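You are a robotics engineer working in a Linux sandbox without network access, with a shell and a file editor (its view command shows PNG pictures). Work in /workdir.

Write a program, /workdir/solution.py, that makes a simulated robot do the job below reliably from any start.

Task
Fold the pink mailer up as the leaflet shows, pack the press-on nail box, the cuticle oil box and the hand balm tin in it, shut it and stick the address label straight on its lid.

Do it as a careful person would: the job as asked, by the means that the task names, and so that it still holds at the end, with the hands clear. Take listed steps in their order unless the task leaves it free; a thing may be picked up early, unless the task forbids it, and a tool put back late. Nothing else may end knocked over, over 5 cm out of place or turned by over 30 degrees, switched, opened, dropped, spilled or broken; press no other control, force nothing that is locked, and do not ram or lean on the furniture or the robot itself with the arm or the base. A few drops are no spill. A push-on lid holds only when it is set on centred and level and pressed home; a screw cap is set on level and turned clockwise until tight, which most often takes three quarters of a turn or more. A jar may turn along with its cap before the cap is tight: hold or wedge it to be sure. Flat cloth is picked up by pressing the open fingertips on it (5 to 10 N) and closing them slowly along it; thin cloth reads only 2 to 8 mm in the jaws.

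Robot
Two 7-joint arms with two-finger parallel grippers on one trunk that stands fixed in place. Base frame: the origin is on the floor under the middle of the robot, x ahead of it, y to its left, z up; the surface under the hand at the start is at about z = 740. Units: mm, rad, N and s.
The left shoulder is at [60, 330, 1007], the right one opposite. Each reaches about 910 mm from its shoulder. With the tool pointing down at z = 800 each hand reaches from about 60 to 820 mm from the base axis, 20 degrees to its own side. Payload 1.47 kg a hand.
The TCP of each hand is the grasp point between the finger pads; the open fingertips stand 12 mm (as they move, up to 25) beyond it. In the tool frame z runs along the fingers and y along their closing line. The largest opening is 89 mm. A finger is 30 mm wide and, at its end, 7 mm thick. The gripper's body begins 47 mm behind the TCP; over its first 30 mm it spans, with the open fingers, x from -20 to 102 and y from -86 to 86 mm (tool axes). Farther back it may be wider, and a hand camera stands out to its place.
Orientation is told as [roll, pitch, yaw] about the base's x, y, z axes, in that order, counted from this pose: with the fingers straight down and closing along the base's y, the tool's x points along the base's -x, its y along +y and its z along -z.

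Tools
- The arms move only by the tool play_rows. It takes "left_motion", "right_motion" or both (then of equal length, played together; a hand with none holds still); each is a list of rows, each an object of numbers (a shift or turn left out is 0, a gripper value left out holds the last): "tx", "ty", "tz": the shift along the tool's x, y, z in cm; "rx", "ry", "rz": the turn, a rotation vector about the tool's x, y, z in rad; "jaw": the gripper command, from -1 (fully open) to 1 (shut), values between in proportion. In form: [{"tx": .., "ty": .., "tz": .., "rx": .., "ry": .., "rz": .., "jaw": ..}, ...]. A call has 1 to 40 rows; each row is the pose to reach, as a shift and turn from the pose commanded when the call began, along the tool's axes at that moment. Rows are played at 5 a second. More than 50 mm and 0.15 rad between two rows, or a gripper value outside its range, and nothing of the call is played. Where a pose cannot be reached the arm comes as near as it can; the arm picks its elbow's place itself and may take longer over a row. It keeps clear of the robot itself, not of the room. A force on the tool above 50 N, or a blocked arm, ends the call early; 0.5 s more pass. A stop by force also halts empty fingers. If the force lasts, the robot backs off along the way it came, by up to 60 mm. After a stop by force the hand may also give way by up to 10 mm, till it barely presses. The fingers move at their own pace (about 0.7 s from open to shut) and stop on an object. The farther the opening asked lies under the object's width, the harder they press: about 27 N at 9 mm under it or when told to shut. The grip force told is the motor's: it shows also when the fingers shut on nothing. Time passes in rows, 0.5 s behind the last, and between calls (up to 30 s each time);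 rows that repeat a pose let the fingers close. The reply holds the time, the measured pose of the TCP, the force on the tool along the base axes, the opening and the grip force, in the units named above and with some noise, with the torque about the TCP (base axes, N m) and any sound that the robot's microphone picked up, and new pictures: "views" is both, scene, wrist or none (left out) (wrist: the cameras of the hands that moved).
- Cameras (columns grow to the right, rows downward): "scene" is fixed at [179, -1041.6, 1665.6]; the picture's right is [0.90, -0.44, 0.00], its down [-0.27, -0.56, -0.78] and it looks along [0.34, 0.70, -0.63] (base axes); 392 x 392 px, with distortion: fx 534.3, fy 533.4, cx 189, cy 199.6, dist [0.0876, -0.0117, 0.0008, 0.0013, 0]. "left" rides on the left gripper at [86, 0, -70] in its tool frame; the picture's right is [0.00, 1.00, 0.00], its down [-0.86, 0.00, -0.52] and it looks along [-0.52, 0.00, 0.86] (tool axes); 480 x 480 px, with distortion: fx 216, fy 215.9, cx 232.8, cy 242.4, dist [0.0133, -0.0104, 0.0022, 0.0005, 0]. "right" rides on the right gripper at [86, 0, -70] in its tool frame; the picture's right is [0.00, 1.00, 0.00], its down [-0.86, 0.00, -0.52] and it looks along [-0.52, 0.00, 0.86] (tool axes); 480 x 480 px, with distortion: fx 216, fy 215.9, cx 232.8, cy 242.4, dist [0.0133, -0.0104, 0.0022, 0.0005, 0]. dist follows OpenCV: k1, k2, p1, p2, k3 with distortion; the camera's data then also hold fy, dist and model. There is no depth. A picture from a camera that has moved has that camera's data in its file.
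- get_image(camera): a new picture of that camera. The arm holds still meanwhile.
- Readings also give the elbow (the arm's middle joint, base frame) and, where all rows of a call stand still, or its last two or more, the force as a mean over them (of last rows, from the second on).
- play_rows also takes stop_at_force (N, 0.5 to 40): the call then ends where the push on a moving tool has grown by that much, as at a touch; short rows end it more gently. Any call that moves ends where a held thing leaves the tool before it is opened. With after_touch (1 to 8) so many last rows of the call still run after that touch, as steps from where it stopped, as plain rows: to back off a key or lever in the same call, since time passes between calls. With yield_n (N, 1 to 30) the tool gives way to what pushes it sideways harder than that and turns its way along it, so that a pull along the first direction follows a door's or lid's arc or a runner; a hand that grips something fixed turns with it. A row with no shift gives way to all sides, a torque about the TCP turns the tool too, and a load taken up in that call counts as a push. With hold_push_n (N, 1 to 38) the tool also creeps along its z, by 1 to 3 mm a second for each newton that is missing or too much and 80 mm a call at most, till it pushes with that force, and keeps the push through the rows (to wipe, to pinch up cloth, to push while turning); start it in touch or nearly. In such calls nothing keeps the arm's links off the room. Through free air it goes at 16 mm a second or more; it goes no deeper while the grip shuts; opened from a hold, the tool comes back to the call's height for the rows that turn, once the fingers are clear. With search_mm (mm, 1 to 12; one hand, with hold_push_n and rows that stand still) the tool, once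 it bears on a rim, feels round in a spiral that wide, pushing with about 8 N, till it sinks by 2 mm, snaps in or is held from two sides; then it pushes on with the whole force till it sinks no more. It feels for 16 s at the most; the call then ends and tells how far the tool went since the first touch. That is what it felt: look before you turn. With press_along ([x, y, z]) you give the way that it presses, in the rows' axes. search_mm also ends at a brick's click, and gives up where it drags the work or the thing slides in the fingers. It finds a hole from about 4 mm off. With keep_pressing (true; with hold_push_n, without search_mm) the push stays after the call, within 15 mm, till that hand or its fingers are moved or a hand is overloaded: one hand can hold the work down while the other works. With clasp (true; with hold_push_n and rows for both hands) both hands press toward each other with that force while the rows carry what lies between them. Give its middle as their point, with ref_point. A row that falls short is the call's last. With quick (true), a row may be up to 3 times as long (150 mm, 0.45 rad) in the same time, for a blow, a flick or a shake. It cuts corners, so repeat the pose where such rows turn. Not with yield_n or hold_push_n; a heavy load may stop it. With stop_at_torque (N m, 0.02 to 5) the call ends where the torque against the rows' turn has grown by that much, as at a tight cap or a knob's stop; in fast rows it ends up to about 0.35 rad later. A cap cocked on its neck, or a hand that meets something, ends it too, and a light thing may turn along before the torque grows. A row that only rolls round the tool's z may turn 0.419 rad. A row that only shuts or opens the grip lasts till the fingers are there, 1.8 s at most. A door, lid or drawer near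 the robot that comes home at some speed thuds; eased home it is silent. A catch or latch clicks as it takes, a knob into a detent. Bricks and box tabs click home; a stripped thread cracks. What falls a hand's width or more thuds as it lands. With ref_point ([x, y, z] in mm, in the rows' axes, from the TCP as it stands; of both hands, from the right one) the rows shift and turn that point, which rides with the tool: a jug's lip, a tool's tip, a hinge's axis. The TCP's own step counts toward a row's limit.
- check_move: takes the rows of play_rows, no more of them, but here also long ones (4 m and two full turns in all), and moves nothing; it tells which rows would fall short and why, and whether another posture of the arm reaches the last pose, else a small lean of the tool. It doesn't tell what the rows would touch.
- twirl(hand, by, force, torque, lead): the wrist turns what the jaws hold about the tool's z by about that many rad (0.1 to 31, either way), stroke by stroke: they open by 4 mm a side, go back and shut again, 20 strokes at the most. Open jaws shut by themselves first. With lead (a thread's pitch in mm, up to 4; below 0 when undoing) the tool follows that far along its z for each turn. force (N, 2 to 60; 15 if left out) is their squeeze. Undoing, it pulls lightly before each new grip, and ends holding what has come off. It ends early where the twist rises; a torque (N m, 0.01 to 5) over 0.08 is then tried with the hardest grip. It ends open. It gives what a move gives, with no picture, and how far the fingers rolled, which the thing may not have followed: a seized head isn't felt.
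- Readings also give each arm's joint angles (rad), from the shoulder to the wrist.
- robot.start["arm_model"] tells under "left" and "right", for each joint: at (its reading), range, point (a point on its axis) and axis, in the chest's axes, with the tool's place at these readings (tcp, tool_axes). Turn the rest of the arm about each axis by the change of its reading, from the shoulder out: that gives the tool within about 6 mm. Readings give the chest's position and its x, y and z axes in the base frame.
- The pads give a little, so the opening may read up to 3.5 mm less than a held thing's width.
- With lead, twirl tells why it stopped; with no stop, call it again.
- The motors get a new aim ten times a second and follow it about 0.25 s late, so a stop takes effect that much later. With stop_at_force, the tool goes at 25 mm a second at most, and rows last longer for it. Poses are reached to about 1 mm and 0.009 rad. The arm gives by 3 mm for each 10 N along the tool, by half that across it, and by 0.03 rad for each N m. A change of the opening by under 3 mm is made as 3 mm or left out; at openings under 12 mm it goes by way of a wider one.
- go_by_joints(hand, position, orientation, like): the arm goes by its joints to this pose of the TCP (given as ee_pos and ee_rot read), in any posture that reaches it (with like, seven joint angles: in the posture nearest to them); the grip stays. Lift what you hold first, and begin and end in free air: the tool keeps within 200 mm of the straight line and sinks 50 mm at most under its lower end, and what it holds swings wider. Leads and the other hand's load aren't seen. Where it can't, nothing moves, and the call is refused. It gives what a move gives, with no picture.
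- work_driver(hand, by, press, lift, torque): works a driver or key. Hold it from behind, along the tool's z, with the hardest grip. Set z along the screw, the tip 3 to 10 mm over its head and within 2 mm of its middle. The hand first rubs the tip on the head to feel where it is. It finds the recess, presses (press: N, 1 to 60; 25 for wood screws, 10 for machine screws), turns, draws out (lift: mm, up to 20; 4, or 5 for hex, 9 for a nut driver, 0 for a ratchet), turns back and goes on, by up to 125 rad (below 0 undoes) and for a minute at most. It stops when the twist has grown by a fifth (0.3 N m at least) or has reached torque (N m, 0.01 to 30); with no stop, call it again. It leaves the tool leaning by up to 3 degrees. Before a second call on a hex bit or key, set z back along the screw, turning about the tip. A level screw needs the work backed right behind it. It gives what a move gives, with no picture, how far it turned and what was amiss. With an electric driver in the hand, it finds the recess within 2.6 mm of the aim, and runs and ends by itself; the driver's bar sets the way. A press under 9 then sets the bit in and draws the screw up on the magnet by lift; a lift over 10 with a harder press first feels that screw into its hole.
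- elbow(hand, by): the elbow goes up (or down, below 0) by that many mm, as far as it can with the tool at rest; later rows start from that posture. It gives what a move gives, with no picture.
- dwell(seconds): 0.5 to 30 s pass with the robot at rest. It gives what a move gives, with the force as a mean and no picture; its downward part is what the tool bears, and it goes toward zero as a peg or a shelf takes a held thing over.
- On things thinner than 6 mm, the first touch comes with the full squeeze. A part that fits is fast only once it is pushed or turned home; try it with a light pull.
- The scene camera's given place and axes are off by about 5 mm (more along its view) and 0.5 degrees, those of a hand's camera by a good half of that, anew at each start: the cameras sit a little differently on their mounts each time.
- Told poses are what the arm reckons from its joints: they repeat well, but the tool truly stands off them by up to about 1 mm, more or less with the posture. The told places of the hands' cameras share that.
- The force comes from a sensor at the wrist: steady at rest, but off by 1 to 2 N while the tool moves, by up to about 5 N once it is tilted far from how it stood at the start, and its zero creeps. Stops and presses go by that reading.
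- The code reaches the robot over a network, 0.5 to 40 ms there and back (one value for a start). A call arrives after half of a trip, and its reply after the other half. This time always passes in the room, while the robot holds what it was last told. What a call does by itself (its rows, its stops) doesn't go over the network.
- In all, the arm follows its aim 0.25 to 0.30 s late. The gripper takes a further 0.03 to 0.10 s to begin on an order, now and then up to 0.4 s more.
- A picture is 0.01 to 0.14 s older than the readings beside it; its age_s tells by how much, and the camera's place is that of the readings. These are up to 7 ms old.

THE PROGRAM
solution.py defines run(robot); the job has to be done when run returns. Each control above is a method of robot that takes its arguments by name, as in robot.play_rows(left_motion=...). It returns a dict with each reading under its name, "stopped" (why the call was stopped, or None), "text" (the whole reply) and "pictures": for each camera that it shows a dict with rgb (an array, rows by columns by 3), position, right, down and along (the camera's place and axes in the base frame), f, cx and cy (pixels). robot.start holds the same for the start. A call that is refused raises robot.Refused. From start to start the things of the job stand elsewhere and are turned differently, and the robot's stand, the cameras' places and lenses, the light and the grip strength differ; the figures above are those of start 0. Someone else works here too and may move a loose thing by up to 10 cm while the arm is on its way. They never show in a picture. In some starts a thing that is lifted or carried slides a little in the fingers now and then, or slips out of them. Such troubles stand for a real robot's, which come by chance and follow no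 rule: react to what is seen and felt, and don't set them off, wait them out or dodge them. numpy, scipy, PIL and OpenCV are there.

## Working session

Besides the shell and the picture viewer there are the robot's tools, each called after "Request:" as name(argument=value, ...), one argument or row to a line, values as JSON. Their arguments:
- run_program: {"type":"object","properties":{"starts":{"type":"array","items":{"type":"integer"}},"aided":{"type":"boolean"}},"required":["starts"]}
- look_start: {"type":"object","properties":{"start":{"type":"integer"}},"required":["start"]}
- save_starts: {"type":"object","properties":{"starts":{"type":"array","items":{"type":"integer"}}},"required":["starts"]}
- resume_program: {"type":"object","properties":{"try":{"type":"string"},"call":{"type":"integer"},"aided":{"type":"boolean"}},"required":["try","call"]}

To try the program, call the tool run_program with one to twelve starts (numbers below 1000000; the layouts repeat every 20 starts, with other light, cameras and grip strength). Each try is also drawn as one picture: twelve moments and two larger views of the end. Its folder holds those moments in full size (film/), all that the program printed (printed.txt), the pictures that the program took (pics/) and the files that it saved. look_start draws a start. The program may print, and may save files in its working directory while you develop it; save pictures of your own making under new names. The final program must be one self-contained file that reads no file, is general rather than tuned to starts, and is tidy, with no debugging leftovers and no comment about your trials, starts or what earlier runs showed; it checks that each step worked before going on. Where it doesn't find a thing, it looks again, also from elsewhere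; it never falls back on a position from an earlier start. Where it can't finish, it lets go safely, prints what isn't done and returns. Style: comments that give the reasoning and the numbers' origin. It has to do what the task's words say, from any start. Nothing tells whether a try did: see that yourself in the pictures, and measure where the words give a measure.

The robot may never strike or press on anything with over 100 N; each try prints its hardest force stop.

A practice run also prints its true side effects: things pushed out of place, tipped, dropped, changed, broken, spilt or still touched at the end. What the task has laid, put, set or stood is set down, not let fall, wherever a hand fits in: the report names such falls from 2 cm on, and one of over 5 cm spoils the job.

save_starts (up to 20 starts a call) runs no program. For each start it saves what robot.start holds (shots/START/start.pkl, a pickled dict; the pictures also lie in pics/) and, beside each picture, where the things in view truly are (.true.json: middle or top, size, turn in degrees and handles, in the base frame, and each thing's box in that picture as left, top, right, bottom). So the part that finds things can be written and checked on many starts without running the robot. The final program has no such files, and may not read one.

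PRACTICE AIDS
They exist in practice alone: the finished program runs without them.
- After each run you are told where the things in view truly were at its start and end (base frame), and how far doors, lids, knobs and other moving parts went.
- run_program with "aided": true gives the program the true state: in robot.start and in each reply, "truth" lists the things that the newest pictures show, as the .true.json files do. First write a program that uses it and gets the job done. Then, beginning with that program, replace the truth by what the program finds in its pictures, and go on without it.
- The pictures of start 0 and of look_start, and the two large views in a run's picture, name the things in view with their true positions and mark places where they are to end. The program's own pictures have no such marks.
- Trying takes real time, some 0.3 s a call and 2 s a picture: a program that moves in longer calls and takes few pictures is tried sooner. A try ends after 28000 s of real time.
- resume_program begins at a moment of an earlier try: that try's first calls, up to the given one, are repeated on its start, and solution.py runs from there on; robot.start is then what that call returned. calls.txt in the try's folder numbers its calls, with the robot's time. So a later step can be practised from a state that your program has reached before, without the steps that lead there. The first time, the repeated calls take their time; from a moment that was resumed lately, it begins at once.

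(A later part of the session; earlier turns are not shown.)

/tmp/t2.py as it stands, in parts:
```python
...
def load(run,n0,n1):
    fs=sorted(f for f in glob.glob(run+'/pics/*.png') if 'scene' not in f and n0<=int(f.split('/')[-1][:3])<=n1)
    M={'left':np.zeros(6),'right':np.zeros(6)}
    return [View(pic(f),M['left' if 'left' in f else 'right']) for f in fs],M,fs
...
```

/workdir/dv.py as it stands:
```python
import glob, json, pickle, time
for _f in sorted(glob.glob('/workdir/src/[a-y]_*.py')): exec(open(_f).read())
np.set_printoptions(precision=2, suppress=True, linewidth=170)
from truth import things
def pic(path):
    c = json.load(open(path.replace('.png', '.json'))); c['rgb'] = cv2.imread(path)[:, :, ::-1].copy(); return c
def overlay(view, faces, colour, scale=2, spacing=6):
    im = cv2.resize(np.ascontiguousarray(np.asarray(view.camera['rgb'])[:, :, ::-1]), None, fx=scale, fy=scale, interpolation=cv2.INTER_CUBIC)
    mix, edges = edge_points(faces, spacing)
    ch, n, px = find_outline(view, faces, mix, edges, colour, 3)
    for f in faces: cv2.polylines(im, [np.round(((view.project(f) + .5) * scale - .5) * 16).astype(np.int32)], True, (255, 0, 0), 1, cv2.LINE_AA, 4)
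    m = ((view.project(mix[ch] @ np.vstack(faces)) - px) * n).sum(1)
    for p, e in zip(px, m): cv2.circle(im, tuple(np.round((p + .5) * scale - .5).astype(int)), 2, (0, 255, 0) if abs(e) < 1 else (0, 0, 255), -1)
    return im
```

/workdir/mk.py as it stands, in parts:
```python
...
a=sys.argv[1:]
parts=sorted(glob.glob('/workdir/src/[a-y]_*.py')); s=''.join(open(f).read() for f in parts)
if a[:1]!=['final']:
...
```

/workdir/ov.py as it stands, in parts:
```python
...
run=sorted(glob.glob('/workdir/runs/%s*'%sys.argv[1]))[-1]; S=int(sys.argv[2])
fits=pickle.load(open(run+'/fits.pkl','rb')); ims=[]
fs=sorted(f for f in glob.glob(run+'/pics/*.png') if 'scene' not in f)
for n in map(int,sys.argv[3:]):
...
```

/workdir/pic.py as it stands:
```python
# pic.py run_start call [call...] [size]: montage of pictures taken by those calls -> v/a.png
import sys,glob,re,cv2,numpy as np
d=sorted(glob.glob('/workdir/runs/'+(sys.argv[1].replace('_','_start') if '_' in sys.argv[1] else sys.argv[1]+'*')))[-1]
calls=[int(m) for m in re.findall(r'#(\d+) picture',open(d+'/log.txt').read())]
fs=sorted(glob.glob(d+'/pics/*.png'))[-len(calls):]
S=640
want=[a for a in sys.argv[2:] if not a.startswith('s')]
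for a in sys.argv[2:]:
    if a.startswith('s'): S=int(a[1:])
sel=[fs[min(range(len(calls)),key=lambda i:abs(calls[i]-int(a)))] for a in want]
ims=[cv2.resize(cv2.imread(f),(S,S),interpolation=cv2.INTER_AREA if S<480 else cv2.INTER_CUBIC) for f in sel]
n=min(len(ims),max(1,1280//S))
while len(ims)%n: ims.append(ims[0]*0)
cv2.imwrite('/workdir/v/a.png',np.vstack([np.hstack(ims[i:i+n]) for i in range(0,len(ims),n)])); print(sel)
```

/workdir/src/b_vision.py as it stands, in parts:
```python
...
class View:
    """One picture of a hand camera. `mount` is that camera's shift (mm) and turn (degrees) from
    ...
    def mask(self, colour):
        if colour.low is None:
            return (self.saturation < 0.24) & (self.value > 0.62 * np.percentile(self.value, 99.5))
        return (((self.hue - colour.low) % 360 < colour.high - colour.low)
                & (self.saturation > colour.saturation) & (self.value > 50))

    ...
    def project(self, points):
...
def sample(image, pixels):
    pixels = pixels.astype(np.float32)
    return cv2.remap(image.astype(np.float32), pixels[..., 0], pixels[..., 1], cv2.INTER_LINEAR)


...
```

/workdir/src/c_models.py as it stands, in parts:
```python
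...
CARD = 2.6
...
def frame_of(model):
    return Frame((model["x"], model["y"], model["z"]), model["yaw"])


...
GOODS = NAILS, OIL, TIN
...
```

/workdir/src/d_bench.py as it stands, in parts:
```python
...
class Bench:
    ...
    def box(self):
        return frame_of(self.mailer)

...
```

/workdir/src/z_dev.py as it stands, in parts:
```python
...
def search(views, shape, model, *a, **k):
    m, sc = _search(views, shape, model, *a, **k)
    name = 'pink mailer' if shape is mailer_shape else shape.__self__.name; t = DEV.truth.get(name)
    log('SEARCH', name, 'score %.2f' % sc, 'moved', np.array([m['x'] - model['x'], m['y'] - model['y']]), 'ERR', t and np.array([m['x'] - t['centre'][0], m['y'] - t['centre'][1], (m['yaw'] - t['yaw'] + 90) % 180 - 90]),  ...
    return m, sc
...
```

```bash
cd /workdir; cat > f.sh <<'EOF'
# f.sh run from [n]
python3 lc.py "$1" "$2" ${3:-999} 2>/dev/null | sed -E 's/ q\[[^]]*\]//g; s/ hand=.*//; s/ t=[0-9.]+ +/ /' | cut -c1-${4:-200}
EOF
for s in 068_22 068_23 068_28 068_33 071_41 071_44 071_45 071_46 071_47; do echo "== $s"; sh f.sh $s "==== STEP 10" 22 | grep -E "shut_lid:13(8[45]|90)|lid_is_home.*T |FIT" | sed -E 's/\|[lr]\[[^]]*\]//; s/^#[0-9]+ //' | cut -c1-150; grep -oE " L=[0-9]+" runs/${s%_*}_start${s#*_}/log.txt | tail -1; done
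```

```text
== 068_22
FIT pink mailer agree 735 like 0.97 [0.97, 0.97] x=429.5 y=-75.6 yaw=-89.6 back=89.1 lid=4.8 flap=78.3 wing-1=95.7 wing+1=102.5 ERR [0.5 1.4 0.4]
lid_is_home:1345/press r6 push=8 keepFalse   F[-2 -1 4] w0.0/22 T L=91 TF=88
FIT pink mailer agree 807 like 0.98 [0.98, 0.97] x=423.8 y=-75.4 yaw=-89.7 ERR [0.8 1.6 0.3]
FIT address label agree 312 like 1.0  x=482.1 y=-391.4 yaw=-83.0 ERR [1.1 1.6 0. ] 
 L=91
== 068_23
FIT pink mailer agree 744 like 0.97 [0.97, 0.95] x=459.2 y=-38.4 yaw=-90.4 back=89.6 lid=-1.5 flap=77.9 wing-1=97.5 wing+1=100.9 ERR [-1.8 -0.4 -0.4]
lid_is_home:1345/press r6 push=8 keepFalse   F[0 0 2] w0.0/22 T L=91 TF=88
FIT pink mailer agree 789 like 0.99 [0.99, 0.99] x=454.9 y=-39.7 yaw=-90.7 ERR [-0.1 -0.7  0.3]
FIT address label agree 280 like 0.96  x=551.6 y=-314.8 yaw=-61.5 ERR [-1.4 -0.8 -0.5] 
 L=92
== 068_28
FIT pink mailer agree 750 like 0.98 [0.99, 0.95] x=466.6 y=-114.9 yaw=-88.9 back=89.0 lid=4.5 flap=78.1 wing-1=97.3 wing+1=102.4 ERR [-0.4  0.1  0.1]
lid_is_home:1345/press r6 push=8 keepFalse   F[-2 0 4] w0.0/22 T L=91 TF=88
FIT pink mailer agree 816 like 0.98 [0.98, 0.98] x=461.9 y=-116.0 yaw=-89.1 ERR [-0.1  0.  -0.1]
FIT address label agree 272 like 0.83  x=537.7 y=-437.1 yaw=-91.8 ERR [ 0.7 -0.1  0.2] 
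 L=91
== 068_33
FIT pink mailer agree 801 like 0.97 [0.98, 0.95] x=454.7 y=20.7 yaw=-89.4 back=89.0 lid=-0.5 flap=78.0 wing-1=102.4 wing+1=98.7 ERR [-0.3 -0.3 -0.4]
lid_is_home:1345/press l6 push=8 keepFalse   F[0 0 2] w0.0/22 T L=91 TF=89
FIT pink mailer agree 807 like 0.98 [0.98, 0.97] x=449.7 y=23.1 yaw=-89.4 ERR [-0.3  1.1 -0.4]
 L=91
== 071_41
FIT pink mailer agree 741 like 0.97 [0.97, 0.97] x=514.5 y=-156.9 yaw=-89.4 back=89.0 lid=4.0 flap=78.1 wing-1=95.9 wing+1=101.8 ERR [-0.5  1.1 -0.4]
shut_lid:1384 r22    F[0 0 3] w71.2/4 T BW=91 L=66 RLW=103 TF=106 (515 -159 741 -89 0)
shut_lid:1385 r11 stop_at_force=15   F[0 0 4] w65.2/1 T FW=89 L=90 TF=90 (511 -159 741 -89 0)
shut_lid:1390 r3    F[1 0 0] w64.4/0
lid_is_home:1362/press r6 push=8 keepFalse   F[-1 -1 8] w0.0/22 T L=91 TF=88
FIT pink mailer agree 837 like 0.98 [0.98, 0.97] x=510.2 y=-157.8 yaw=-89.3 ERR [-0.8  1.2 -0.3]
FIT address label agree 292 like 0.93  x=613.3 y=-434.4 yaw=-95.5 ERR [-0.7  0.6  0.5] 
 L=92
== 071_44
FIT pink mailer agree 762 like 0.98 [0.98, 0.97] x=464.8 y=-169.7 yaw=-89.4 back=87.7 lid=6.5 flap=78.1 wing-1=100.4 wing+1=102.6 ERR [-1.2  0.3 -0.4]
shut_lid:1384 r22    F[1 0 4] w70.4/2 T BW=91 L=66 TF=104 (468 -170 741 -89 0)
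shut_lid:1385 r11 stop_at_force=15   F[1 0 4] w63.6/2 T FW=89 L=90 TF=90 (460 -171 741 -90 0)
shut_lid:1390 r3    F[0 0 -1] w63.2/0
lid_is_home:1362/press r6 push=8 keepFalse   F[-2 -2 9] w0.0/22 T L=92 TF=88
lid_is_home:1363 r8    F[1 0 -1] w0.0/20 T L=90 TF=90
lid_is_home:1364 r1 stop_at_force=1.5 !! stopped in row 1 (right hand): touch  F[1 0 0] w0.0/20 T TF=89
FIT pink mailer agree 765 like 0.98 [0.98, 0.97] x=458.4 y=-169.9 yaw=-89.9 ERR [-1.6  1.1  0.1]
FIT address label agree 288 like 0.9  x=558.0 y=-428.7 yaw=-94.9 ERR [-0.   0.3  0.1] 
 L=92
== 071_45
FIT pink mailer agree 798 like 0.97 [0.97, 0.97] x=453.3 y=-55.0 yaw=-91.1 back=89.0 lid=-0.1 flap=77.9 wing-1=98.1 wing+1=101.8 ERR [-1.7 -0.  -0.1]
shut_lid:1384 r22    F[-1 0 4] w71.6/3 T BW=91 L=66 TF=104
shut_lid:1385 r11 stop_at_force=15   F[0 -1 4] w63.2/0 T FW=89 L=91 TF=89 (451 -55 741 -91 0)
shut_lid:1390 r3    F[0 0 0] w62.8/0
lid_is_home:1362/press r6 push=8 keepFalse   F[-2 -2 8] w0.0/22 T TF=88
lid_is_home:1363 r8    F[0 0 0] w0.0/23 T L=90 TF=90
lid_is_home:1364 r1 stop_at_force=1.5 !! stopped in row 1 (right hand): touch  F[1 -1 0] w0.0/23 T TF=89
FIT pink mailer agree 828 like 0.98 [0.99, 0.97] x=449.7 y=-55.6 yaw=-90.8 ERR [-1.3 -0.6  0.2]
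FIT address label agree 304 like 1.0  x=588.6 y=-250.3 yaw=-81.8 ERR [-1.4 -0.3  0.2] 
 L=92
== 071_46
FIT pink mailer agree 858 like 0.95 [0.95, 0.95] x=467.8 y=-61.7 yaw=-90.5 back=88.8 lid=5.8 flap=78.1 wing-1=98.2 wing+1=101.0 ERR [-1.2 -0.7  0.5]
shut_lid:1384 r22    F[-1 -1 4] w71.0/2 T BW=91 L=66 TF=107 (468 -61 741 -91 0)
shut_lid:1385 r11 stop_at_force=15 !! stopped in row 1 (right hand): the held thing left the tool  F[1 1 3] w61.6/1 T L=72 TF=102 (464 -61 741 -91 0)
shut_lid:1385 r11 stop_at_force=15   F[0 -1 5] w64.8/2 T FW=89 L=90 TF=90 (463 -61 741 -91 0)
shut_lid:1390 r3    F[0 0 0] w64.4/0
lid_is_home:1362/press r6 push=8 keepFalse   F[-3 -2 9] w0.0/15 T L=91 TF=88
lid_is_home:1363 r8    F[0 0 0] w0.0/18 T L=86 TF=93
FIT pink mailer agree 945 like 0.98 [0.98, 0.98] x=462.3 y=-61.6 yaw=-90.7 ERR [-0.7 -0.6  0.3]
 L=91
== 071_47
FIT pink mailer agree 813 like 0.96 [0.96, 0.96] x=468.8 y=-21.2 yaw=-87.9 back=88.6 lid=3.9 flap=77.7 wing-1=96.9 wing+1=101.8 ERR [-1.2  0.8  0.1]
shut_lid:1384 r22    F[-1 1 4] w71.7/4 T BW=91 L=65 TF=106 (469 -22 741 -88 0)
shut_lid:1385 r11 stop_at_force=15 !! stopped in row 1 (right hand): the held thing left the tool  F[0 0 2] w61.4/0 T L=72 TF=102 (466 -22 741 -88 0)
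shut_lid:1385 r11 stop_at_force=15   F[0 0 4] w65.3/1 T FW=89 L=89 TF=91
shut_lid:1390 r3    F[0 0 0] w64.3/0
lid_is_home:1362/press r6 push=8 keepFalse   F[-2 -2 6] w0.0/22 T L=91 TF=88
FIT pink mailer agree 822 like 0.98 [0.98, 0.98] x=463.9 y=-21.4 yaw=-87.9 ERR [-2.1  0.6  0.1]
 L=92
```

```bash
cd /workdir && sh f.sh 071_56 "==== STEP 10" 45
```

```text
==== STEP 10 shut the lid call 259
#260 shut_lid:1375/hover/fly r7   |l[509 173 928] F[0 -1 0] w45.6/0 |r[403 -274 995] F[0 0 0] w88.8/0 T BW=89 LBE=90 LFE=90 LIW=87 LLW=103 LOW=90 LWT=93 L=6 RLW=92 TF=76 (438 18 741 -88 0)
#261 shut_lid:1376/inspect/fly l7   |l[403 157 950] F[0 0 0] w88.3/0 T FW=90
FIT pink mailer agree 759 like 0.98 [0.98, 0.98] x=436.9 y=18.1 yaw=-88.2 back=88.5 lid=6.3 flap=81.0 wing-1=101.9 wing+1=97.1 ERR [-1.1  0.1 -0.2]
#264 shut_lid:1381 l2   |l[403 157 1000] F[0 0 -1] w88.3/0
#265 shut_lid:1382/fly l5   |l[489 30 978] F[-2 0 -3] w53.5/0 T RWT=87
#266 shut_lid:1384 l22   |l[418 27 836] F[0 0 4] w71.2/4 T BW=91 L=65 TF=104 (438 19 741 -88 0)
#267 shut_lid:1385 l11 stop_at_force=15  |l[404 27 825] F[4 2 10] w67.2/5 T L=82 TF=97 (435 19 741 -88 0)
#268 shut_lid:1390 l3   |l[400 28 834] F[0 0 0] w64.3/0 T L=77 TF=100
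#269 lid_is_home:1360 l5   |l[402 27 840] F[1 0 2] w0.0/20 T L=80 TF=98
#270 lid_is_home:1362/press l6 push=8 keepFalse  |l[401 27 837] F[-2 1 8] w0.0/19 T L=82 TF=97
#271 lid_is_home:1363 l8   |l[401 27 846] F[0 0 0] w0.0/20 T L=81 TF=98
#272 lid_is_home:1364 l1 stop_at_force=1.5 !! stopped in row 1 (left hand): touch |l[402 27 839] F[0 0 1] w0.0/19 T TF=97
#273 lid_is_home:1362/press l6 push=18 keepFalse  |l[403 26 835] F[-4 5 17] w0.0/18 T L=83 TF=96
#274 lid_is_home:1363 l8   |l[402 27 839] F[1 0 0] w0.0/19 T (434 20 741 -88 0)
#275 lid_is_home:1364 l1 stop_at_force=1.5 !! stopped in row 1 (left hand): touch T BW=90
#276 lid_is_home:1368 l4   |l[402 27 842] F[0 0 0] w0.0/20
#277 lid_is_home:1369 l2   |l[402 27 902] F[0 0 0] w0.0/20
TROUBLE the lid did not stay shut
#280 clear_hands:693/grip l4   |l[401 28 902] F[0 0 0] w22.1/0
#281 clear_hands:694 l2   |l[401 28 972] F[0 0 0] w22.1/0
#282 clear_hands:695/hover/fly l7   |l[396 308 995] F[0 0 0] w88.8/0 T RFE=90 ROW=90
#283 clear_hands:695/hover/fly r1   |r[415 -273 995] F[1 0 0] w88.8/0
SEARCH pink mailer score 0.95 moved [-6.  6.] ERR [-3.1  4.1 -0.2] ([434.0, 20.0, 741.0], 0)
FIT pink mailer agree 909 like 0.98 [0.97, 0.99] x=432.0 y=19.6 yaw=-88.2 lid=92.0 ERR [-2.  -0.4 -0.2]
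==== STEP 9 fold the lid's flaps call 287
==== STEP 10 shut the lid call 287
#288 shut_lid:1375/hover/fly r1   |r[411 -271 995] F[1 0 0] w88.8/0
#289 shut_lid:1376/inspect/fly l4   |l[407 160 949] F[0 0 0] w88.8/0
FIT pink mailer agree 822 like 0.98 [0.98, 0.98] x=432.0 y=19.4 yaw=-88.3 back=88.5 lid=93.0 flap=90.0 wing-1=90.0 wing+1=90.0 ERR [-2.  -0.6 -0.3]
#292 lid_is_home:1360 l8   |l[396 30 838] F[0 0 0] w0.0/16
#293 lid_is_home:1362/press l6 push=8 keepFalse  |l[397 29 836] F[-2 2 7] w0.0/16 T L=84 TF=95
#294 lid_is_home:1363 l8   |l[396 29 844] F[0 0 0] w0.0/16
#295 lid_is_home:1364 l1 stop_at_force=1.5 !! stopped in row 1 (left hand): touch |l[396 28 837] F[0 0 1] w0.0/16
#296 lid_is_home:1362/press l6 push=18 keepFalse  |l[397 28 835] F[-4 4 16] w0.0/18 T LLW=104 L=85 TF=94
#297 lid_is_home:1363 l8   |l[396 29 838] F[0 0 0] w0.0/16 T LLW=103 L=84
#298 lid_is_home:1364 l1 stop_at_force=1.5 !! stopped in row 1 (left hand): touch |l[396 28 835] F[0 0 2] w0.0/16 T LLW=104
#299 lid_is_home:1368 l4   |l[396 29 841] F[0 0 0] w0.0/16 T LLW=103
#300 lid_is_home:1369 l2   |l[396 28 902] F[0 0 0] w0.0/16
TROUBLE the lid did not stay shut
#303 clear_hands:693/grip l4   |l[396 28 901] F[0 1 0] w22.1/0
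#304 clear_hands:694 l2   |l[396 29 970] F[0 0 0] w22.1/0
#305 clear_hands:695/hover/fly l7   |l[392 310 995] F[0 0 0] w88.8/0 T RIW=92
#306 clear_hands:695/hover/fly r1  
SEARCH pink mailer score 0.95 moved [0. 3.] ERR [-2.   2.4 -0.3] ([434.0, 20.0, 741.0], 0)
```

```bash
cd /workdir && python3 pic.py 071_56 208 262 && sh f.sh 071_56 "==== STEP 8" 70 170 | grep -vE "SEARCH|locate"; ls runs/071_start56
```

```text
['/workdir/runs/071_start56/pics/246_left.png', '/workdir/runs/071_start56/pics/303_left.png']
==== STEP 8 pack the goods call 153
#154 pack_goods:1226/inspect/hover/fly l5   |l[391 306 995] F[0 1 0] w88.8/0 |r[402 -220 950] F[1 0 0] w88.8/0 T L=4 RBE=90 RFE=90 RIW=92 ROW=90 RWT=87 (422 15 741 -90 0)
#155 pack_goods:1226/inspect/hover/turn:261 go_by_joints 
#156 pack_goods:1226/inspect/fly l4   |l[402 155 950] F[0 0 0] w88.8/0 T LBE=90 LFE=90 LIW=90 LOW=90 LWT=90
FIT pink mailer agree 813 like 0.99 [1.0, 0.99] x=421.5 y=15.3 yaw=-90.0 back=89.2 lid=2.7 ERR [-0.5  0.3 -0. ]
#159 pack_goods:1230/hover/fly l4   |l[391 306 996] F[0 0 0] w88.8/0
FIT press-on nail box agree 304 like 1.0  x=460.9 y=343.8 yaw=-6.8 ERR [-1.1 -0.2  0.2] 
#162 pick:1167/fly l2   |l[464 343 792] F[0 0 0] w66.0/0
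#163 pick:1168 l1 stop_at_force=5  |l[464 343 768] F[0 0 0] w66.0/0
#164 pick:1170/grip l5   |l[464 343 768] F[0 0 0] w51.6/9
#165 put_in:1189 l2   |l[464 343 797] F[-1 0 -1] w51.6/9
#166 put_in:1190/fly l19   |l[409 274 797] F[0 0 0] w51.6/8
FIT pink mailer agree 822 like 0.99  x=421.2 y=14.1 yaw=-89.9 ERR [-0.8 -0.9  0.1]
#168 put_in:1193 l8   |l[419 47 803] F[1 -1 1] w51.6/9 T BW=89 FW=90
#169 put_in:1196 l1 stop_at_force=3 !! stopped in row 1 (left hand): touch |l[420 47 770] F[0 0 0] w51.6/9 T (423 15 741 -90 0)
#170 put_in:1198/grip l4   |l[420 48 770] F[0 0 0] w58.0/0
#171 put_in:1199 l2   |l[415 48 856] F[0 0 0] w58.0/0
#172 pack_goods:1241/inspect/fly l4   |l[402 155 951] F[0 0 0] w88.8/0
FIT pink mailer agree 774 like 0.99 [1.0, 0.99] x=422.0 y=15.5 yaw=-90.0 back=88.9 lid=3.2 ERR [-1.   0.5  0. ]
#175 pack_goods:1230/hover/fly l4   |l[394 306 995] F[0 0 0] w88.8/0
FIT cuticle oil box agree 248 like 0.94  x=573.9 y=414.1 yaw=-142.8 ERR [-1.1  0.1  0.2] 
#178 pick:1167/fly l2   |l[572 412 797] F[0 0 0] w40.0/0
#179 pick:1168 l1 stop_at_force=5  |l[572 412 769] F[0 0 0] w40.0/0
#180 pick:1170/grip l5   |l[572 413 769] F[0 0 0] w25.9/9
#181 put_in:1189 l2   |l[572 413 799] F[0 0 -1] w25.6/10
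#182 put_in:1190/fly l5   |l[409 274 799] F[0 0 0] w25.6/9
FIT pink mailer agree 828 like 0.99  x=421.5 y=14.0 yaw=-89.8 ERR [-1.5 -1.   0.2]
#184 put_in:1193 l10   |l[423 -12 806] F[0 0 0] w25.6/10
#185 put_in:1196 l1 stop_at_force=3 !! stopped in row 1 (left hand): touch |l[423 -10 772] F[0 0 0] w25.6/9
#186 put_in:1198/grip l4   |l[422 -10 772] F[0 0 0] w31.9/0
#187 put_in:1199 l2   |l[417 -11 857] F[0 0 0] w31.9/0
#188 close_up:1208 l6   |l[418 -38 773] F[1 -1 1] w0.0/18
#189 close_up:1209 l9   |l[418 -8 774] F[1 0 1] w0.0/19
#190 close_up:1210 l2   |l[417 -8 863] F[1 0 1] w0.0/19
#191 pack_goods:1241/inspect/hover/fly l8   |l[391 303 996] F[0 0 0] w88.8/0
#192 pack_goods:1241/inspect/fly l4   |l[400 152 951] F[0 0 0] w88.8/0
FIT pink mailer agree 789 like 0.99 [0.99, 0.98] x=421.8 y=15.3 yaw=-89.9 back=88.8 lid=3.3 ERR [-1.2  0.3  0.1]
#195 pack_goods:1230/hover/fly l4   |l[392 304 996] F[0 0 0] w88.8/0
FIT hand balm tin agree 180 like 0.96  x=627.1 y=316.4 yaw=2.0 ERR [  1.1   0.4 -87. ] 
#198 pick:1167/fly l2   |l[625 316 795] F[0 0 0] w64.0/0
#199 pick:1168 l1 stop_at_force=5  |l[625 315 768] F[0 0 0] w64.0/0
#200 pick:1170/grip l5   |l[625 315 768] F[0 0 0] w49.2/19
#201 put_in:1189 l2   |l[624 315 798] F[0 0 0] w49.2/19
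#202 put_in:1190/fly l5   |l[410 274 797] F[0 0 0] w49.2/19
FIT pink mailer agree 822 like 0.98  x=421.2 y=13.7 yaw=-89.9 ERR [-1.8 -1.3  0.1]
#204 put_in:1193 l9   |l[420 -32 802] F[0 0 -1] w49.2/18
#205 put_in:1196 l1 stop_at_force=3 !! stopped in row 1 (left hand): touch |l[421 -32 771] F[0 0 0] w49.2/19
#206 put_in:1198/grip l4   |l[420 -34 771] F[0 0 0] w55.9/0 T (424 15 741 -90 0)
#207 put_in:1199 l2   |l[415 -32 855] F[0 1 0] w55.9/0
#208 pack_goods:1241/inspect/fly l5   |l[400 154 950] F[0 1 0] w88.8/0 T (426 17 741 -88 0)
FIT pink mailer agree 777 like 0.99 [0.99, 0.98] x=424.7 y=18.1 yaw=-88.1 back=88.6 lid=3.6 ERR [-1.3  1.1 -0.1]
==== STEP 9 fold the lid's flaps call 210
#211 crease_lid:1294/hover/fly r2   |r[404 -273 996] F[1 0 0] w88.8/0
#212 crease_lid:1295/inspect/hover/fly l4   |l[384 307 995] F[0 0 0] w88.8/0
#213 crease_lid:1295/inspect/hover/turn:261 go_by_joints 
#214 crease_lid:1295/inspect/fly l4   |l[400 157 950] F[0 1 0] w88.8/0
FIT pink mailer agree 777 like 0.97 [0.97, 0.97] x=424.5 y=16.6 yaw=-88.4 back=89.4 lid=2.2 ERR [-1.5 -0.4 -0.4]
#217 crease_lid:1309/fly r6   |r[491 -137 932] F[1 0 0] w39.6/0
#218 crease_lid:1310 r2   |r[489 -74 869] F[1 -1 0] w39.6/0
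#219 crease_lid:1311/grip r5   |r[489 -74 869] F[1 0 1] w3.1/21 T (427 18 742 -89 0)
#220 crease_lid:1316 l2   |l[401 157 1040] F[0 0 0] w88.8/0
#221 crease_lid:1317/fly l4   |l[512 28 1016] F[0 0 0] w0.0/20
#222 crease_lid:1318 l32   |l[494 179 1028] F[0 0 0] w0.0/19 T TF=73 (428 18 742 -89 0)
#223 fold_wing:1299/fly l6   |l[510 205 946] F[1 -1 1] w0.0/19
calls.txt
film
film.png
fits.pkl
log.txt
pics
printed.txt
solution.py
states.pkl
```

View /workdir/v/a.png

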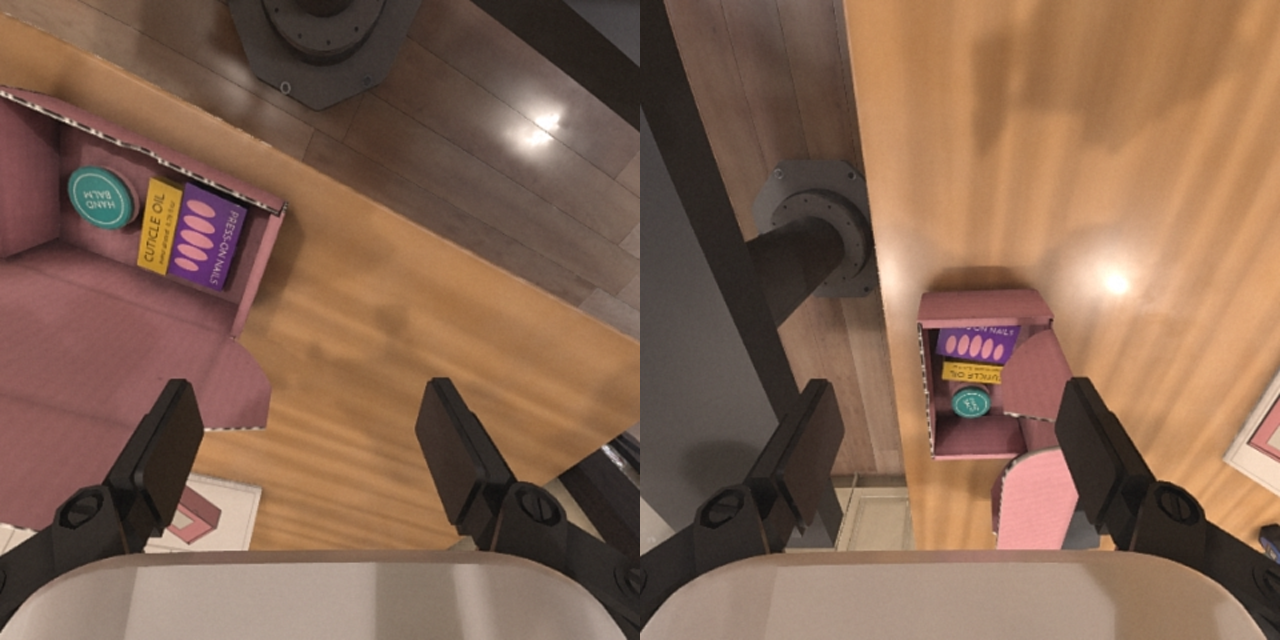

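```bash
cd /workdir && ls runs/071_start56/pics | sed -n 1,8p; cat ov.py | head -30; cat > goods_in.py <<'EOF'
# goods_in.py run call: where the goods lie in the tray at the mailer fit nearest that call
import sys,glob,re,json,pickle
exec(''.join(open(f).read() for f in sorted(glob.glob('/workdir/src/[a-y]_*.py'))))
d=sorted(glob.glob('/workdir/runs/'+sys.argv[1].replace('_','_start')))[-1]
log=open(d+'/log.txt').read(); calls=[int(m) for m in re.findall(r'#(\d+) picture',log)]
fs=sorted(glob.glob(d+'/pics/*.png'))[-len(calls):]
fits=[f for f in pickle.load(open(d+'/fits.pkl','rb')) if f[1]=='pink mailer']
for step in sys.argv[2:]:
    c0=int(re.search(r'==== STEP %s .* call (\d+)'%step,log).group(1))
    n,_,m,vs=next(f for f in fits if f[0]>c0)
    ims=[]
    for k,(pos,mount) in enumerate(vs):
        f=fs[calls.index(n-len(vs)+1+k)]; cam=json.load(open(f[:-4]+'.json')); cam['rgb']=cv2.imread(f)[...,::-1]
        v=View(cam,mount); box=frame_of(m)
        u,vv=np.meshgrid(np.arange(-110,110,.5),np.arange(75,-75,-.5))
        P=np.c_[u.ravel(),vv.ravel(),np.full(u.size,CARD+18)]@box.R.T+box.origin
        px=v.project(P).reshape(*u.shape,2); im=sample(cam['rgb'][...,::-1],px).astype(np.uint8)
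        for x in (-76,76,-91,91): cv2.line(im,(2*(x+110),0),(2*(x+110),300),(255,255,255),1)
        for g in GOODS:
            mk=sample(v.mask(g.colour),px)>.5; mk&=(abs(u)<92)&(abs(vv)<58)
            if mk.sum()>400: print(sys.argv[1],'step',step,'view',k,g.name[:8],'u %.0f..%.0f v %.0f..%.0f'%(*np.percentile(u[mk],[.5,99.5]),*np.percentile(vv[mk],[.5,99.5])))
        ims.append(im)
    cv2.imwrite('/workdir/v/g%s.png'%step,np.hstack(ims))
EOF
for s in 56 49 46 41 44 45 47; do python3 goods_in.py 071_$s 9 10 | grep -E "press|hand b" | grep "view 0"; done
```

```text
000_left.json
000_left.png
000_right.json
000_right.png
000_scene.json
000_scene.png
005_left.json
005_left.png
# ov.py run size first count : pictures of a run with the fit made from them
import sys,os
exec(open('/workdir/dv.py').read())
run=sorted(glob.glob('/workdir/runs/%s*'%sys.argv[1]))[-1]; S=int(sys.argv[2])
fits=pickle.load(open(run+'/fits.pkl','rb')); ims=[]
fs=sorted(f for f in glob.glob(run+'/pics/*.png') if 'scene' not in f)
for n in map(int,sys.argv[3:]):
    k,name,m,cams=[f for f in fits if f[0]==n][-1]
    for cam,mount in cams:
        for f in fs:
            c=json.load(open(f.replace('.png','.json')))
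            if np.allclose(c['position'],cam,atol=0.06): best=f
        v=View(pic(best),mount); b={b.name:b for b in GOODS+(LABEL,)}.get(name)
        im=overlay(v,b.shape(m) if b else mailer_shape(m),b.colour if b else PINK); cv2.putText(im,'%d %s'%(n,os.path.basename(best)),(5,30),0,1,(0,255,255),2)
        ims.append(cv2.resize(im[:800],(S,S*800//960),interpolation=cv2.INTER_AREA))
n=min(len(ims),max(1,1300//S))
while len(ims)%n: ims.append(ims[0]*0)
cv2.imwrite('/workdir/v/a.png',np.vstack([np.hstack(ims[i:i+n]) for i in range(0,len(ims),n)]))
071_56 step 9 view 0 press-on u -66..-19 v -44..42
071_56 step 9 view 0 hand bal u 20..68 v -24..20
071_56 step 10 view 0 press-on u -66..-18 v -47..42
071_56 step 10 view 0 hand bal u 22..69 v -31..13
071_49 step 9 view 0 press-on u -70..-21 v -40..44
071_49 step 9 view 0 hand bal u 22..64 v -26..20
071_49 step 10 view 0 press-on u -80..-30 v -36..44
071_49 step 10 view 0 hand bal u 12..59 v -10..36
071_46 step 9 view 0 press-on u -66..-20 v -38..45
071_46 step 9 view 0 hand bal u 22..63 v -26..19
071_46 step 10 view 0 press-on u -73..-21 v -48..28
071_46 step 10 view 0 hand bal u 22..62 v -32..11
071_41 step 9 view 0 press-on u -71..-25 v -39..44
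071_41 step 9 view 0 hand bal u 22..64 v -28..17
071_41 step 10 view 0 press-on u -72..-28 v -36..35
071_41 step 10 view 0 hand bal u 21..64 v -24..20
071_44 step 9 view 0 press-on u -70..-24 v -40..45
071_44 step 9 view 0 hand bal u 22..64 v -26..18
071_44 step 10 view 0 press-on u -70..-24 v -38..35
071_44 step 10 view 0 hand bal u 23..62 v -27..16
071_45 step 9 view 0 press-on u -72..-22 v -42..44
071_45 step 9 view 0 hand bal u 22..63 v -22..21
071_45 step 10 view 0 press-on u -72..-20 v -44..41
071_45 step 10 view 0 hand bal u 22..62 v -28..16
071_47 step 9 view 0 press-on u -70..-22 v -44..42
071_47 step 9 view 0 hand bal u 23..63 v -20..18
071_47 step 10 view 0 press-on u -71..-24 v -43..42
071_47 step 10 view 0 hand bal u 24..63 v -25..20
```

```bash
cd /workdir && python3 goods_in.py 071_56 9 10; python3 - <<'EOF'
import cv2,numpy as np,glob
a=np.vstack([cv2.imread('/workdir/v/g%d.png'%s) for s in (9,10)])
cv2.imwrite('/workdir/v/a.png',a)
print(sorted(glob.glob('/workdir/runs/071_start56/film/*')))
EOF
python3 pic.py 071_56 278 279; mv v/a.png v/b.png; python3 -c "
import cv2,numpy as np
cv2.imwrite('/workdir/v/a.png',np.vstack([cv2.imread('/workdir/v/g%d.png'%s) for s in (9,10)]))"
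```

```text
071_56 step 9 view 0 press-on u -66..-19 v -44..42
071_56 step 9 view 0 cuticle  u -14..10 v -36..42
071_56 step 9 view 0 hand bal u 20..68 v -24..20
071_56 step 9 view 1 press-on u -71..-16 v -45..43
071_56 step 9 view 1 cuticle  u -14..24 v -36..44
071_56 step 9 view 1 hand bal u 26..45 v -23..19
071_56 step 10 view 0 press-on u -66..-18 v -47..42
071_56 step 10 view 0 cuticle  u -21..12 v -42..23
071_56 step 10 view 0 hand bal u 22..69 v -31..13
071_56 step 10 view 1 press-on u -80..-22 v -47..28
071_56 step 10 view 1 cuticle  u -20..26 v -44..34
071_56 step 10 view 1 hand bal u 28..44 v -28..10
['/workdir/runs/071_start56/film/00_0s.png', '/workdir/runs/071_start56/film/01_26s.png', '/workdir/runs/071_start56/film/02_56s.png', '/workdir/runs/071_start56/film/03_83s.png', '/workdir/runs/071_start56/film/04_110s.png', '/workdir/runs/071_start56/film/05_142s.png', '/workdir/runs/071_start56/film/06_189s.png', '/workdir/runs/071_start56/film/07_239s.png', '/workdir/runs/071_start56/film/08_300s.png', '/workdir/runs/071_start56/film/09_375s.png', '/workdir/runs/071_start56/film/10_467s.png', '/workdir/runs/071_start56/film/11_563s.png']
['/workdir/runs/071_start56/pics/320_left.png', '/workdir/runs/071_start56/pics/321_right.png']
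```

View /workdir/v/a.png

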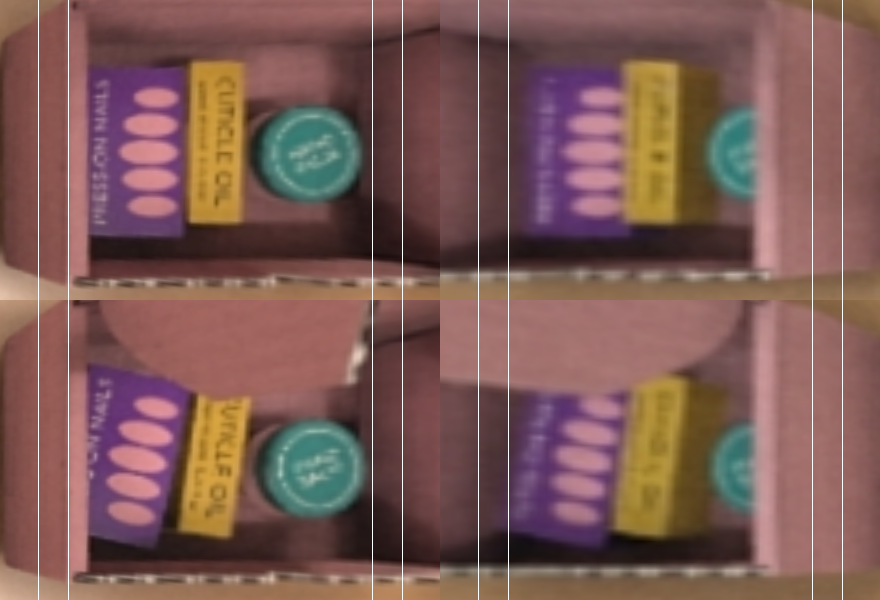

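View /workdir/runs/071_start56/film.png

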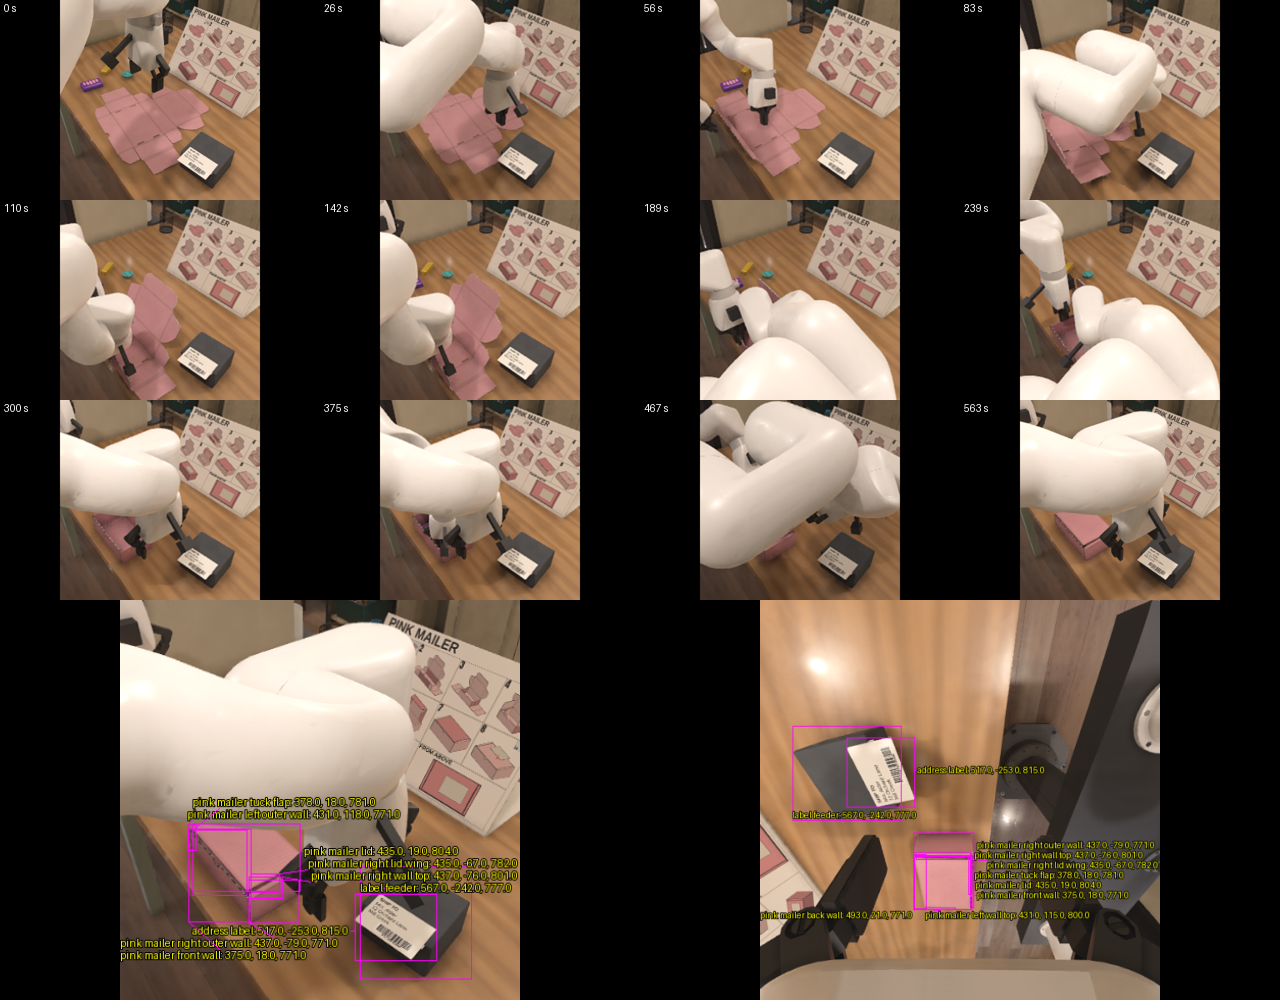

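```bash
cd /workdir && sh f.sh 071_40 "==== STEP 5" 30 220; echo; sh f.sh 071_47 "==== STEP 5" 24 220; echo;  sh f.sh 071_46 "==== STEP 5" 24 220
```

```text
==== STEP 5 roll the left side wall call 96
ROOM [451.3 -80.  739.5]
#97 slide:734 l3   |l[392 -40 799] F[0 0 1] w3.1/17 |r[433 -305 949] F[0 0 0] w88.8/0 T BW=55 FW=88 LBE=81 LFE=85 RBE=82 RFE=83 (452 -80 743 -90 2)
#98 square_walls:1001/inspect/fly r2   |r[432 -220 949] F[0 0 0] w88.8/0 T (452 -79 743 -90 2)
FIT pink mailer agree 372 like 0.99 [0.99, 1.0] x=451.5 y=-79.7 yaw=-89.8 back=52.7 lid=2.9 front=88.1 ERR [-0.5 -0.7  0.2]
#101 square_walls:1011/fly r5   |r[522 -177 855] F[0 0 0] w29.6/0 T L=6 (452 -80 743 -90 2)
#102 square_walls:1012 r7   |r[503 -174 802] F[-1 1 0] w3.1/17 T FW=87 RBE=90 (453 -79 743 -90 2)
#103 square_walls:1015 r7   |r[468 -174 786] F[-2 1 0] w2.7/17 T BW=90 FW=88 (452 -80 743 -90 1)
#104 square_walls:1016 r5   |r[483 -174 796] F[-1 1 1] w2.7/17 T BW=74
#105 square_walls:1017/grip r4   |r[483 -174 796] F[0 0 0] w26.0/0 T BW=68 RBE=82
#106 square_walls:1018 r6   |r[455 -174 792] F[-1 0 0] w3.1/17 T BW=67 RBE=90 RFE=90 (452 -80 743 -90 2)
#107 square_walls:1020 r17 push=38  |l[393 -39 797] F[3 0 -3] w3.1/18 |r[457 -171 768] F[-2 -1 29] w3.1/18 T BW=70 FW=91 RBE=91 RFE=91 (452 -77 742 -89 1)
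#108 ease:284 r1   |l[392 -40 798] F[0 0 -3] w3.1/17 |r[454 -172 768] F[1 1 10] w3.1/17 T (450 -79 743 -90 1)
#109 let_go:856/grip l4   |l[392 -39 799] F[0 0 0] w24.8/0 T (450 -79 741 -90 0)
#110 let_go:857 l2   |l[392 -16 865] F[0 0 0] w24.8/0
#111 roll_side:1042/inspect/hover/fly l6   |l[421 210 995] F[0 0 0] w88.8/0
#112 roll_side:1042/inspect/hover/turn:261 go_by_joints 
#113 roll_side:1042/inspect/fly l4   |l[431 60 950] F[0 0 0] w88.8/0
FIT pink mailer agree 393 like 0.99 [0.99, 1.0] x=449.1 y=-79.1 yaw=-89.7 back=78.2 lid=-6.1 front=88.0 ERR [-0.9 -0.1  0.3]
#116 roll_side:1049/fly l7   |l[432 201 847] F[0 0 0] w0.0/16
#117 roll_side:1053 l5r5   |l[432 144 766] F[0 1 0] w0.0/16 T LIW=6 LOW=11 LWT=6 (450 -79 742 -90 0)
#118 roll_side:1055 l29   |l[433 114 835] F[0 0 0] w0.0/17 T LIW=36 LOW=47 LWT=26 (449 -80 741 -90 0)
#119 roll_side:1059 l25   |l[434 -3 794] F[0 -11 19] w56.1/15 T LBE=89 LFE=90 LIW=105 LOW=89 LWT=23 (449 -79 741 -90 0)
#120 roll_side:1063 l13   T LIW=106 RBE=90 RFE=90 (449 -77 741 -90 0)
#121 roll_side:1063 l13   |l[434 4 791] F[0 -14 17] w55.6/14 |r[453 -170 768] F[-1 5 9] w3.1/18 T LIW=107 LWT=24 RBE=86 RFE=86 (449 -73 741 -90 0)
#122 roll_side:1064 l6  !! stopped in row 2 (left hand): the held thing left the tool |l[434 15 852] F[0 0 0] w36.3/0 |r[452 -171 768] F[-1 0 1] w3.1/17 T LBE=81 LFE=87 LIW=62 LOW=50 LWT=26 RBE=87 RFE=87 (449 -74 741 -90
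#123 roll_side:1064 l5   |l[434 15 834] F[0 -1 2] w0.0/14 T LBE=82 LFE=86 LIW=83 LOW=40 LWT=34 RBE=89 RFE=89 (450 -75 741 -91 0)
#124 roll_side:1065/press l6 push=15 keepFalse  |l[434 13 833] F[0 -1 14] w0.0/15 T LBE=87 LIW=84 LOW=42
#125 roll_side:1066 l3   |l[433 20 846] F[0 0 0] w35.9/0 T LBE=81 LFE=85 LIW=66 LOW=40 LWT=28
#126 roll_side:1069 l8   |l[433 128 874] F[0 0 0] w46.0/0 T BW=71 FW=90 LIW=62 LWT=26 RBE=90 (449 -76 741 -90 0)

==== STEP 5 roll the left side wall call 95
ROOM [417.3 -65.  739.9]
#96 slide:734 l9   |l[358 -25 798] F[1 0 1] w3.2/25 |r[392 -176 950] F[0 0 0] w89.0/0 T BW=55 FW=89 LBE=82 LFE=84 RBE=82 RFE=84 (418 -65 742 -90 1)
#97 square_walls:1001/inspect/hover/fly r5   |r[387 -355 995] F[0 0 0] w89.0/0
#98 square_walls:1001/inspect/hover/turn:261 go_by_joints 
#99 square_walls:1001/inspect/fly r4   |r[398 -205 950] F[0 -1 0] w89.0/0
FIT pink mailer agree 408 like 1.0 [0.99, 1.0] x=417.6 y=-65.7 yaw=-89.8 back=52.8 lid=2.3 front=88.0 ERR [-0.4 -0.7  0.2]
#102 square_walls:1011/fly r5   |r[488 -163 854] F[0 -1 0] w30.1/0 T BW=56 L=4
#103 square_walls:1012 r7   |r[469 -161 803] F[0 0 0] w2.9/25 T BW=55 RBE=90 (418 -66 742 -90 1)
#104 square_walls:1015 r7   |r[434 -160 787] F[0 0 0] w2.9/25 T BW=90 LBE=81 (418 -65 742 -90 0)
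#105 square_walls:1016 r5   |r[449 -160 798] F[-1 0 2] w2.9/25 T BW=75 (419 -66 742 -90 1)
#106 square_walls:1017/grip r4   |r[449 -160 798] F[0 0 0] w25.9/0 T BW=69 RBE=82 (418 -66 742 -90 1)
#107 square_walls:1018 r6   |r[421 -161 793] F[0 0 3] w3.2/25 T BW=68 RBE=89 RFE=89 (418 -65 742 -90 1)
#108 square_walls:1020 r17 push=38  |l[359 -24 798] F[3 -1 -3] w3.2/26 |r[419 -158 768] F[-5 -4 30] w3.2/26 T BW=92 FW=91 RBE=91 RFE=91 (417 -64 742 -89 0)
#109 ease:284 r1   |l[358 -25 798] F[0 0 -1] w3.2/25 |r[418 -160 768] F[1 0 7] w2.9/25 T RBE=90 RFE=90 (417 -65 742 -90 0)
#110 let_go:856/grip l4   |l[359 -24 798] F[0 0 0] w25.0/0 T (417 -65 741 -90 0)
#111 let_go:857 l2   |l[358 0 865] F[0 0 0] w25.0/0
#112 roll_side:1042/inspect/hover/fly l6   |l[386 225 995] F[0 0 0] w89.0/0 T L=2
#113 roll_side:1042/inspect/hover/turn:261 go_by_joints 
#114 roll_side:1042/inspect/fly l4   |l[397 75 949] F[0 0 0] w89.0/0 T (417 -65 742 -90 0)
FIT pink mailer agree 471 like 0.99 [0.99, 0.99] x=415.8 y=-64.3 yaw=-89.7 back=91.2 lid=2.4 front=87.9 ERR [-1.2  0.7  0.3]
#117 roll_side:1049/fly l7   |l[399 215 846] F[0 0 0] w0.0/23 T (417 -65 741 -90 0)
#118 roll_side:1053 l5r5   |l[399 159 766] F[0 0 -1] w0.0/23 |r[418 -160 768] F[-1 -1 10] w3.2/25 T LIW=8 LOW=7 LWT=9 (416 -65 743 -90 1)
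#119 roll_side:1055 l29  !! stopped in row 15 (left hand): the force on the tool passed its limit at 50 N (the readings are from after the stop) |l[407 44 850] F[-1 7 -4] w0.6/1 |r[422 -172 770] F[1 -7 4] w7.7/28 T LBE=8

==== STEP 5 roll the left side wall call 96
ROOM [445.9 -50.  739.2]
#97 slide:734 l6   |l[386 -10 799] F[0 0 1] w3.1/18 |r[429 -211 949] F[0 0 0] w88.9/0 T BW=56 FW=88 LBE=82 LFE=83 RBE=82 RFE=84 (447 -49 743 -90 1)
#98 square_walls:1001/inspect/fly r1   |r[426 -190 949] F[0 0 0] w88.9/0
FIT pink mailer agree 393 like 0.99 [0.99, 0.99] x=446.1 y=-50.9 yaw=-90.1 back=52.4 lid=1.2 front=88.0 ERR [-0.9 -1.9 -0.1]
#101 square_walls:1011/fly r5   |r[517 -148 853] F[0 0 -1] w30.1/0 T L=5
#102 square_walls:1012 r7   |r[497 -146 802] F[-1 1 -1] w3.1/17 T BW=55 RBE=89 (447 -50 743 -91 1)
#103 square_walls:1015 r7   |r[462 -146 786] F[0 2 1] w3.1/18 T BW=90 (446 -50 743 -91 1)
#104 square_walls:1016 r5   |r[477 -145 796] F[-1 1 0] w3.1/18 T BW=74 (447 -49 743 -91 1)
#105 square_walls:1017/grip r4   |r[477 -146 796] F[0 0 0] w25.9/0 T BW=68 RBE=82 (447 -49 743 -90 1)
#106 square_walls:1018 r6   |r[449 -146 792] F[0 1 0] w3.1/18 T RBE=88 RFE=88
#107 square_walls:1020 r17 push=38  |l[386 -9 798] F[1 1 -2] w3.1/18 |r[448 -142 768] F[-6 -2 32] w3.1/19 T BW=91 FW=89 RBE=90 RFE=90 (447 -47 743 -89 1)
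#108 ease:284 r1   |r[447 -144 768] F[2 2 8] w3.1/18 T BW=90 (446 -49 743 -90 1)
#109 let_go:856/grip l4   |l[386 -10 799] F[0 0 0] w24.8/0 T (446 -49 742 -90 0)
#110 let_go:857 l2   |l[387 15 864] F[-1 0 0] w24.8/0 T (446 -49 741 -90 0)
#111 roll_side:1042/inspect/hover/fly l6   |l[416 239 994] F[0 0 0] w88.9/0 T L=4
#112 roll_side:1042/inspect/hover/turn:261 go_by_joints 
#113 roll_side:1042/inspect/fly l4   |l[426 89 949] F[-1 0 0] w88.5/0
FIT pink mailer agree 507 like 0.99 [0.99, 0.99] x=445.3 y=-49.5 yaw=-90.1 back=90.2 lid=3.3 front=87.9 ERR [-0.7 -0.5 -0.1]
#116 roll_side:1049/fly l7   |l[431 230 847] F[0 0 0] w0.0/17 |r[446 -144 768] F[-1 -1 9] w3.1/18 T (446 -49 741 -90 0)
#117 roll_side:1053 l5r5   |l[431 174 766] F[0 0 0] w0.0/18 T BW=91 LIW=5 LOW=11 LWT=6 (445 -50 742 -90 0)
#118 roll_side:1055 l29   |l[430 145 835] F[-1 -1 0] w0.0/17 T BW=90 LOW=47 LWT=50 RBE=92 RFE=92 (445 -52 741 -89 0)
#119 roll_side:1059 l25   |l[431 36 780] F[0 -2 0] w30.1/1 T FW=88 LBE=90 LFE=89 LIW=61 LOW=89 LWT=98
#120 roll_side:1063 l13   |l[431 40 778] F[0 -1 0] w36.0/1 T LIW=76 LWT=85 RBE=91 RFE=91 (445 -51 741 -90 0)
```

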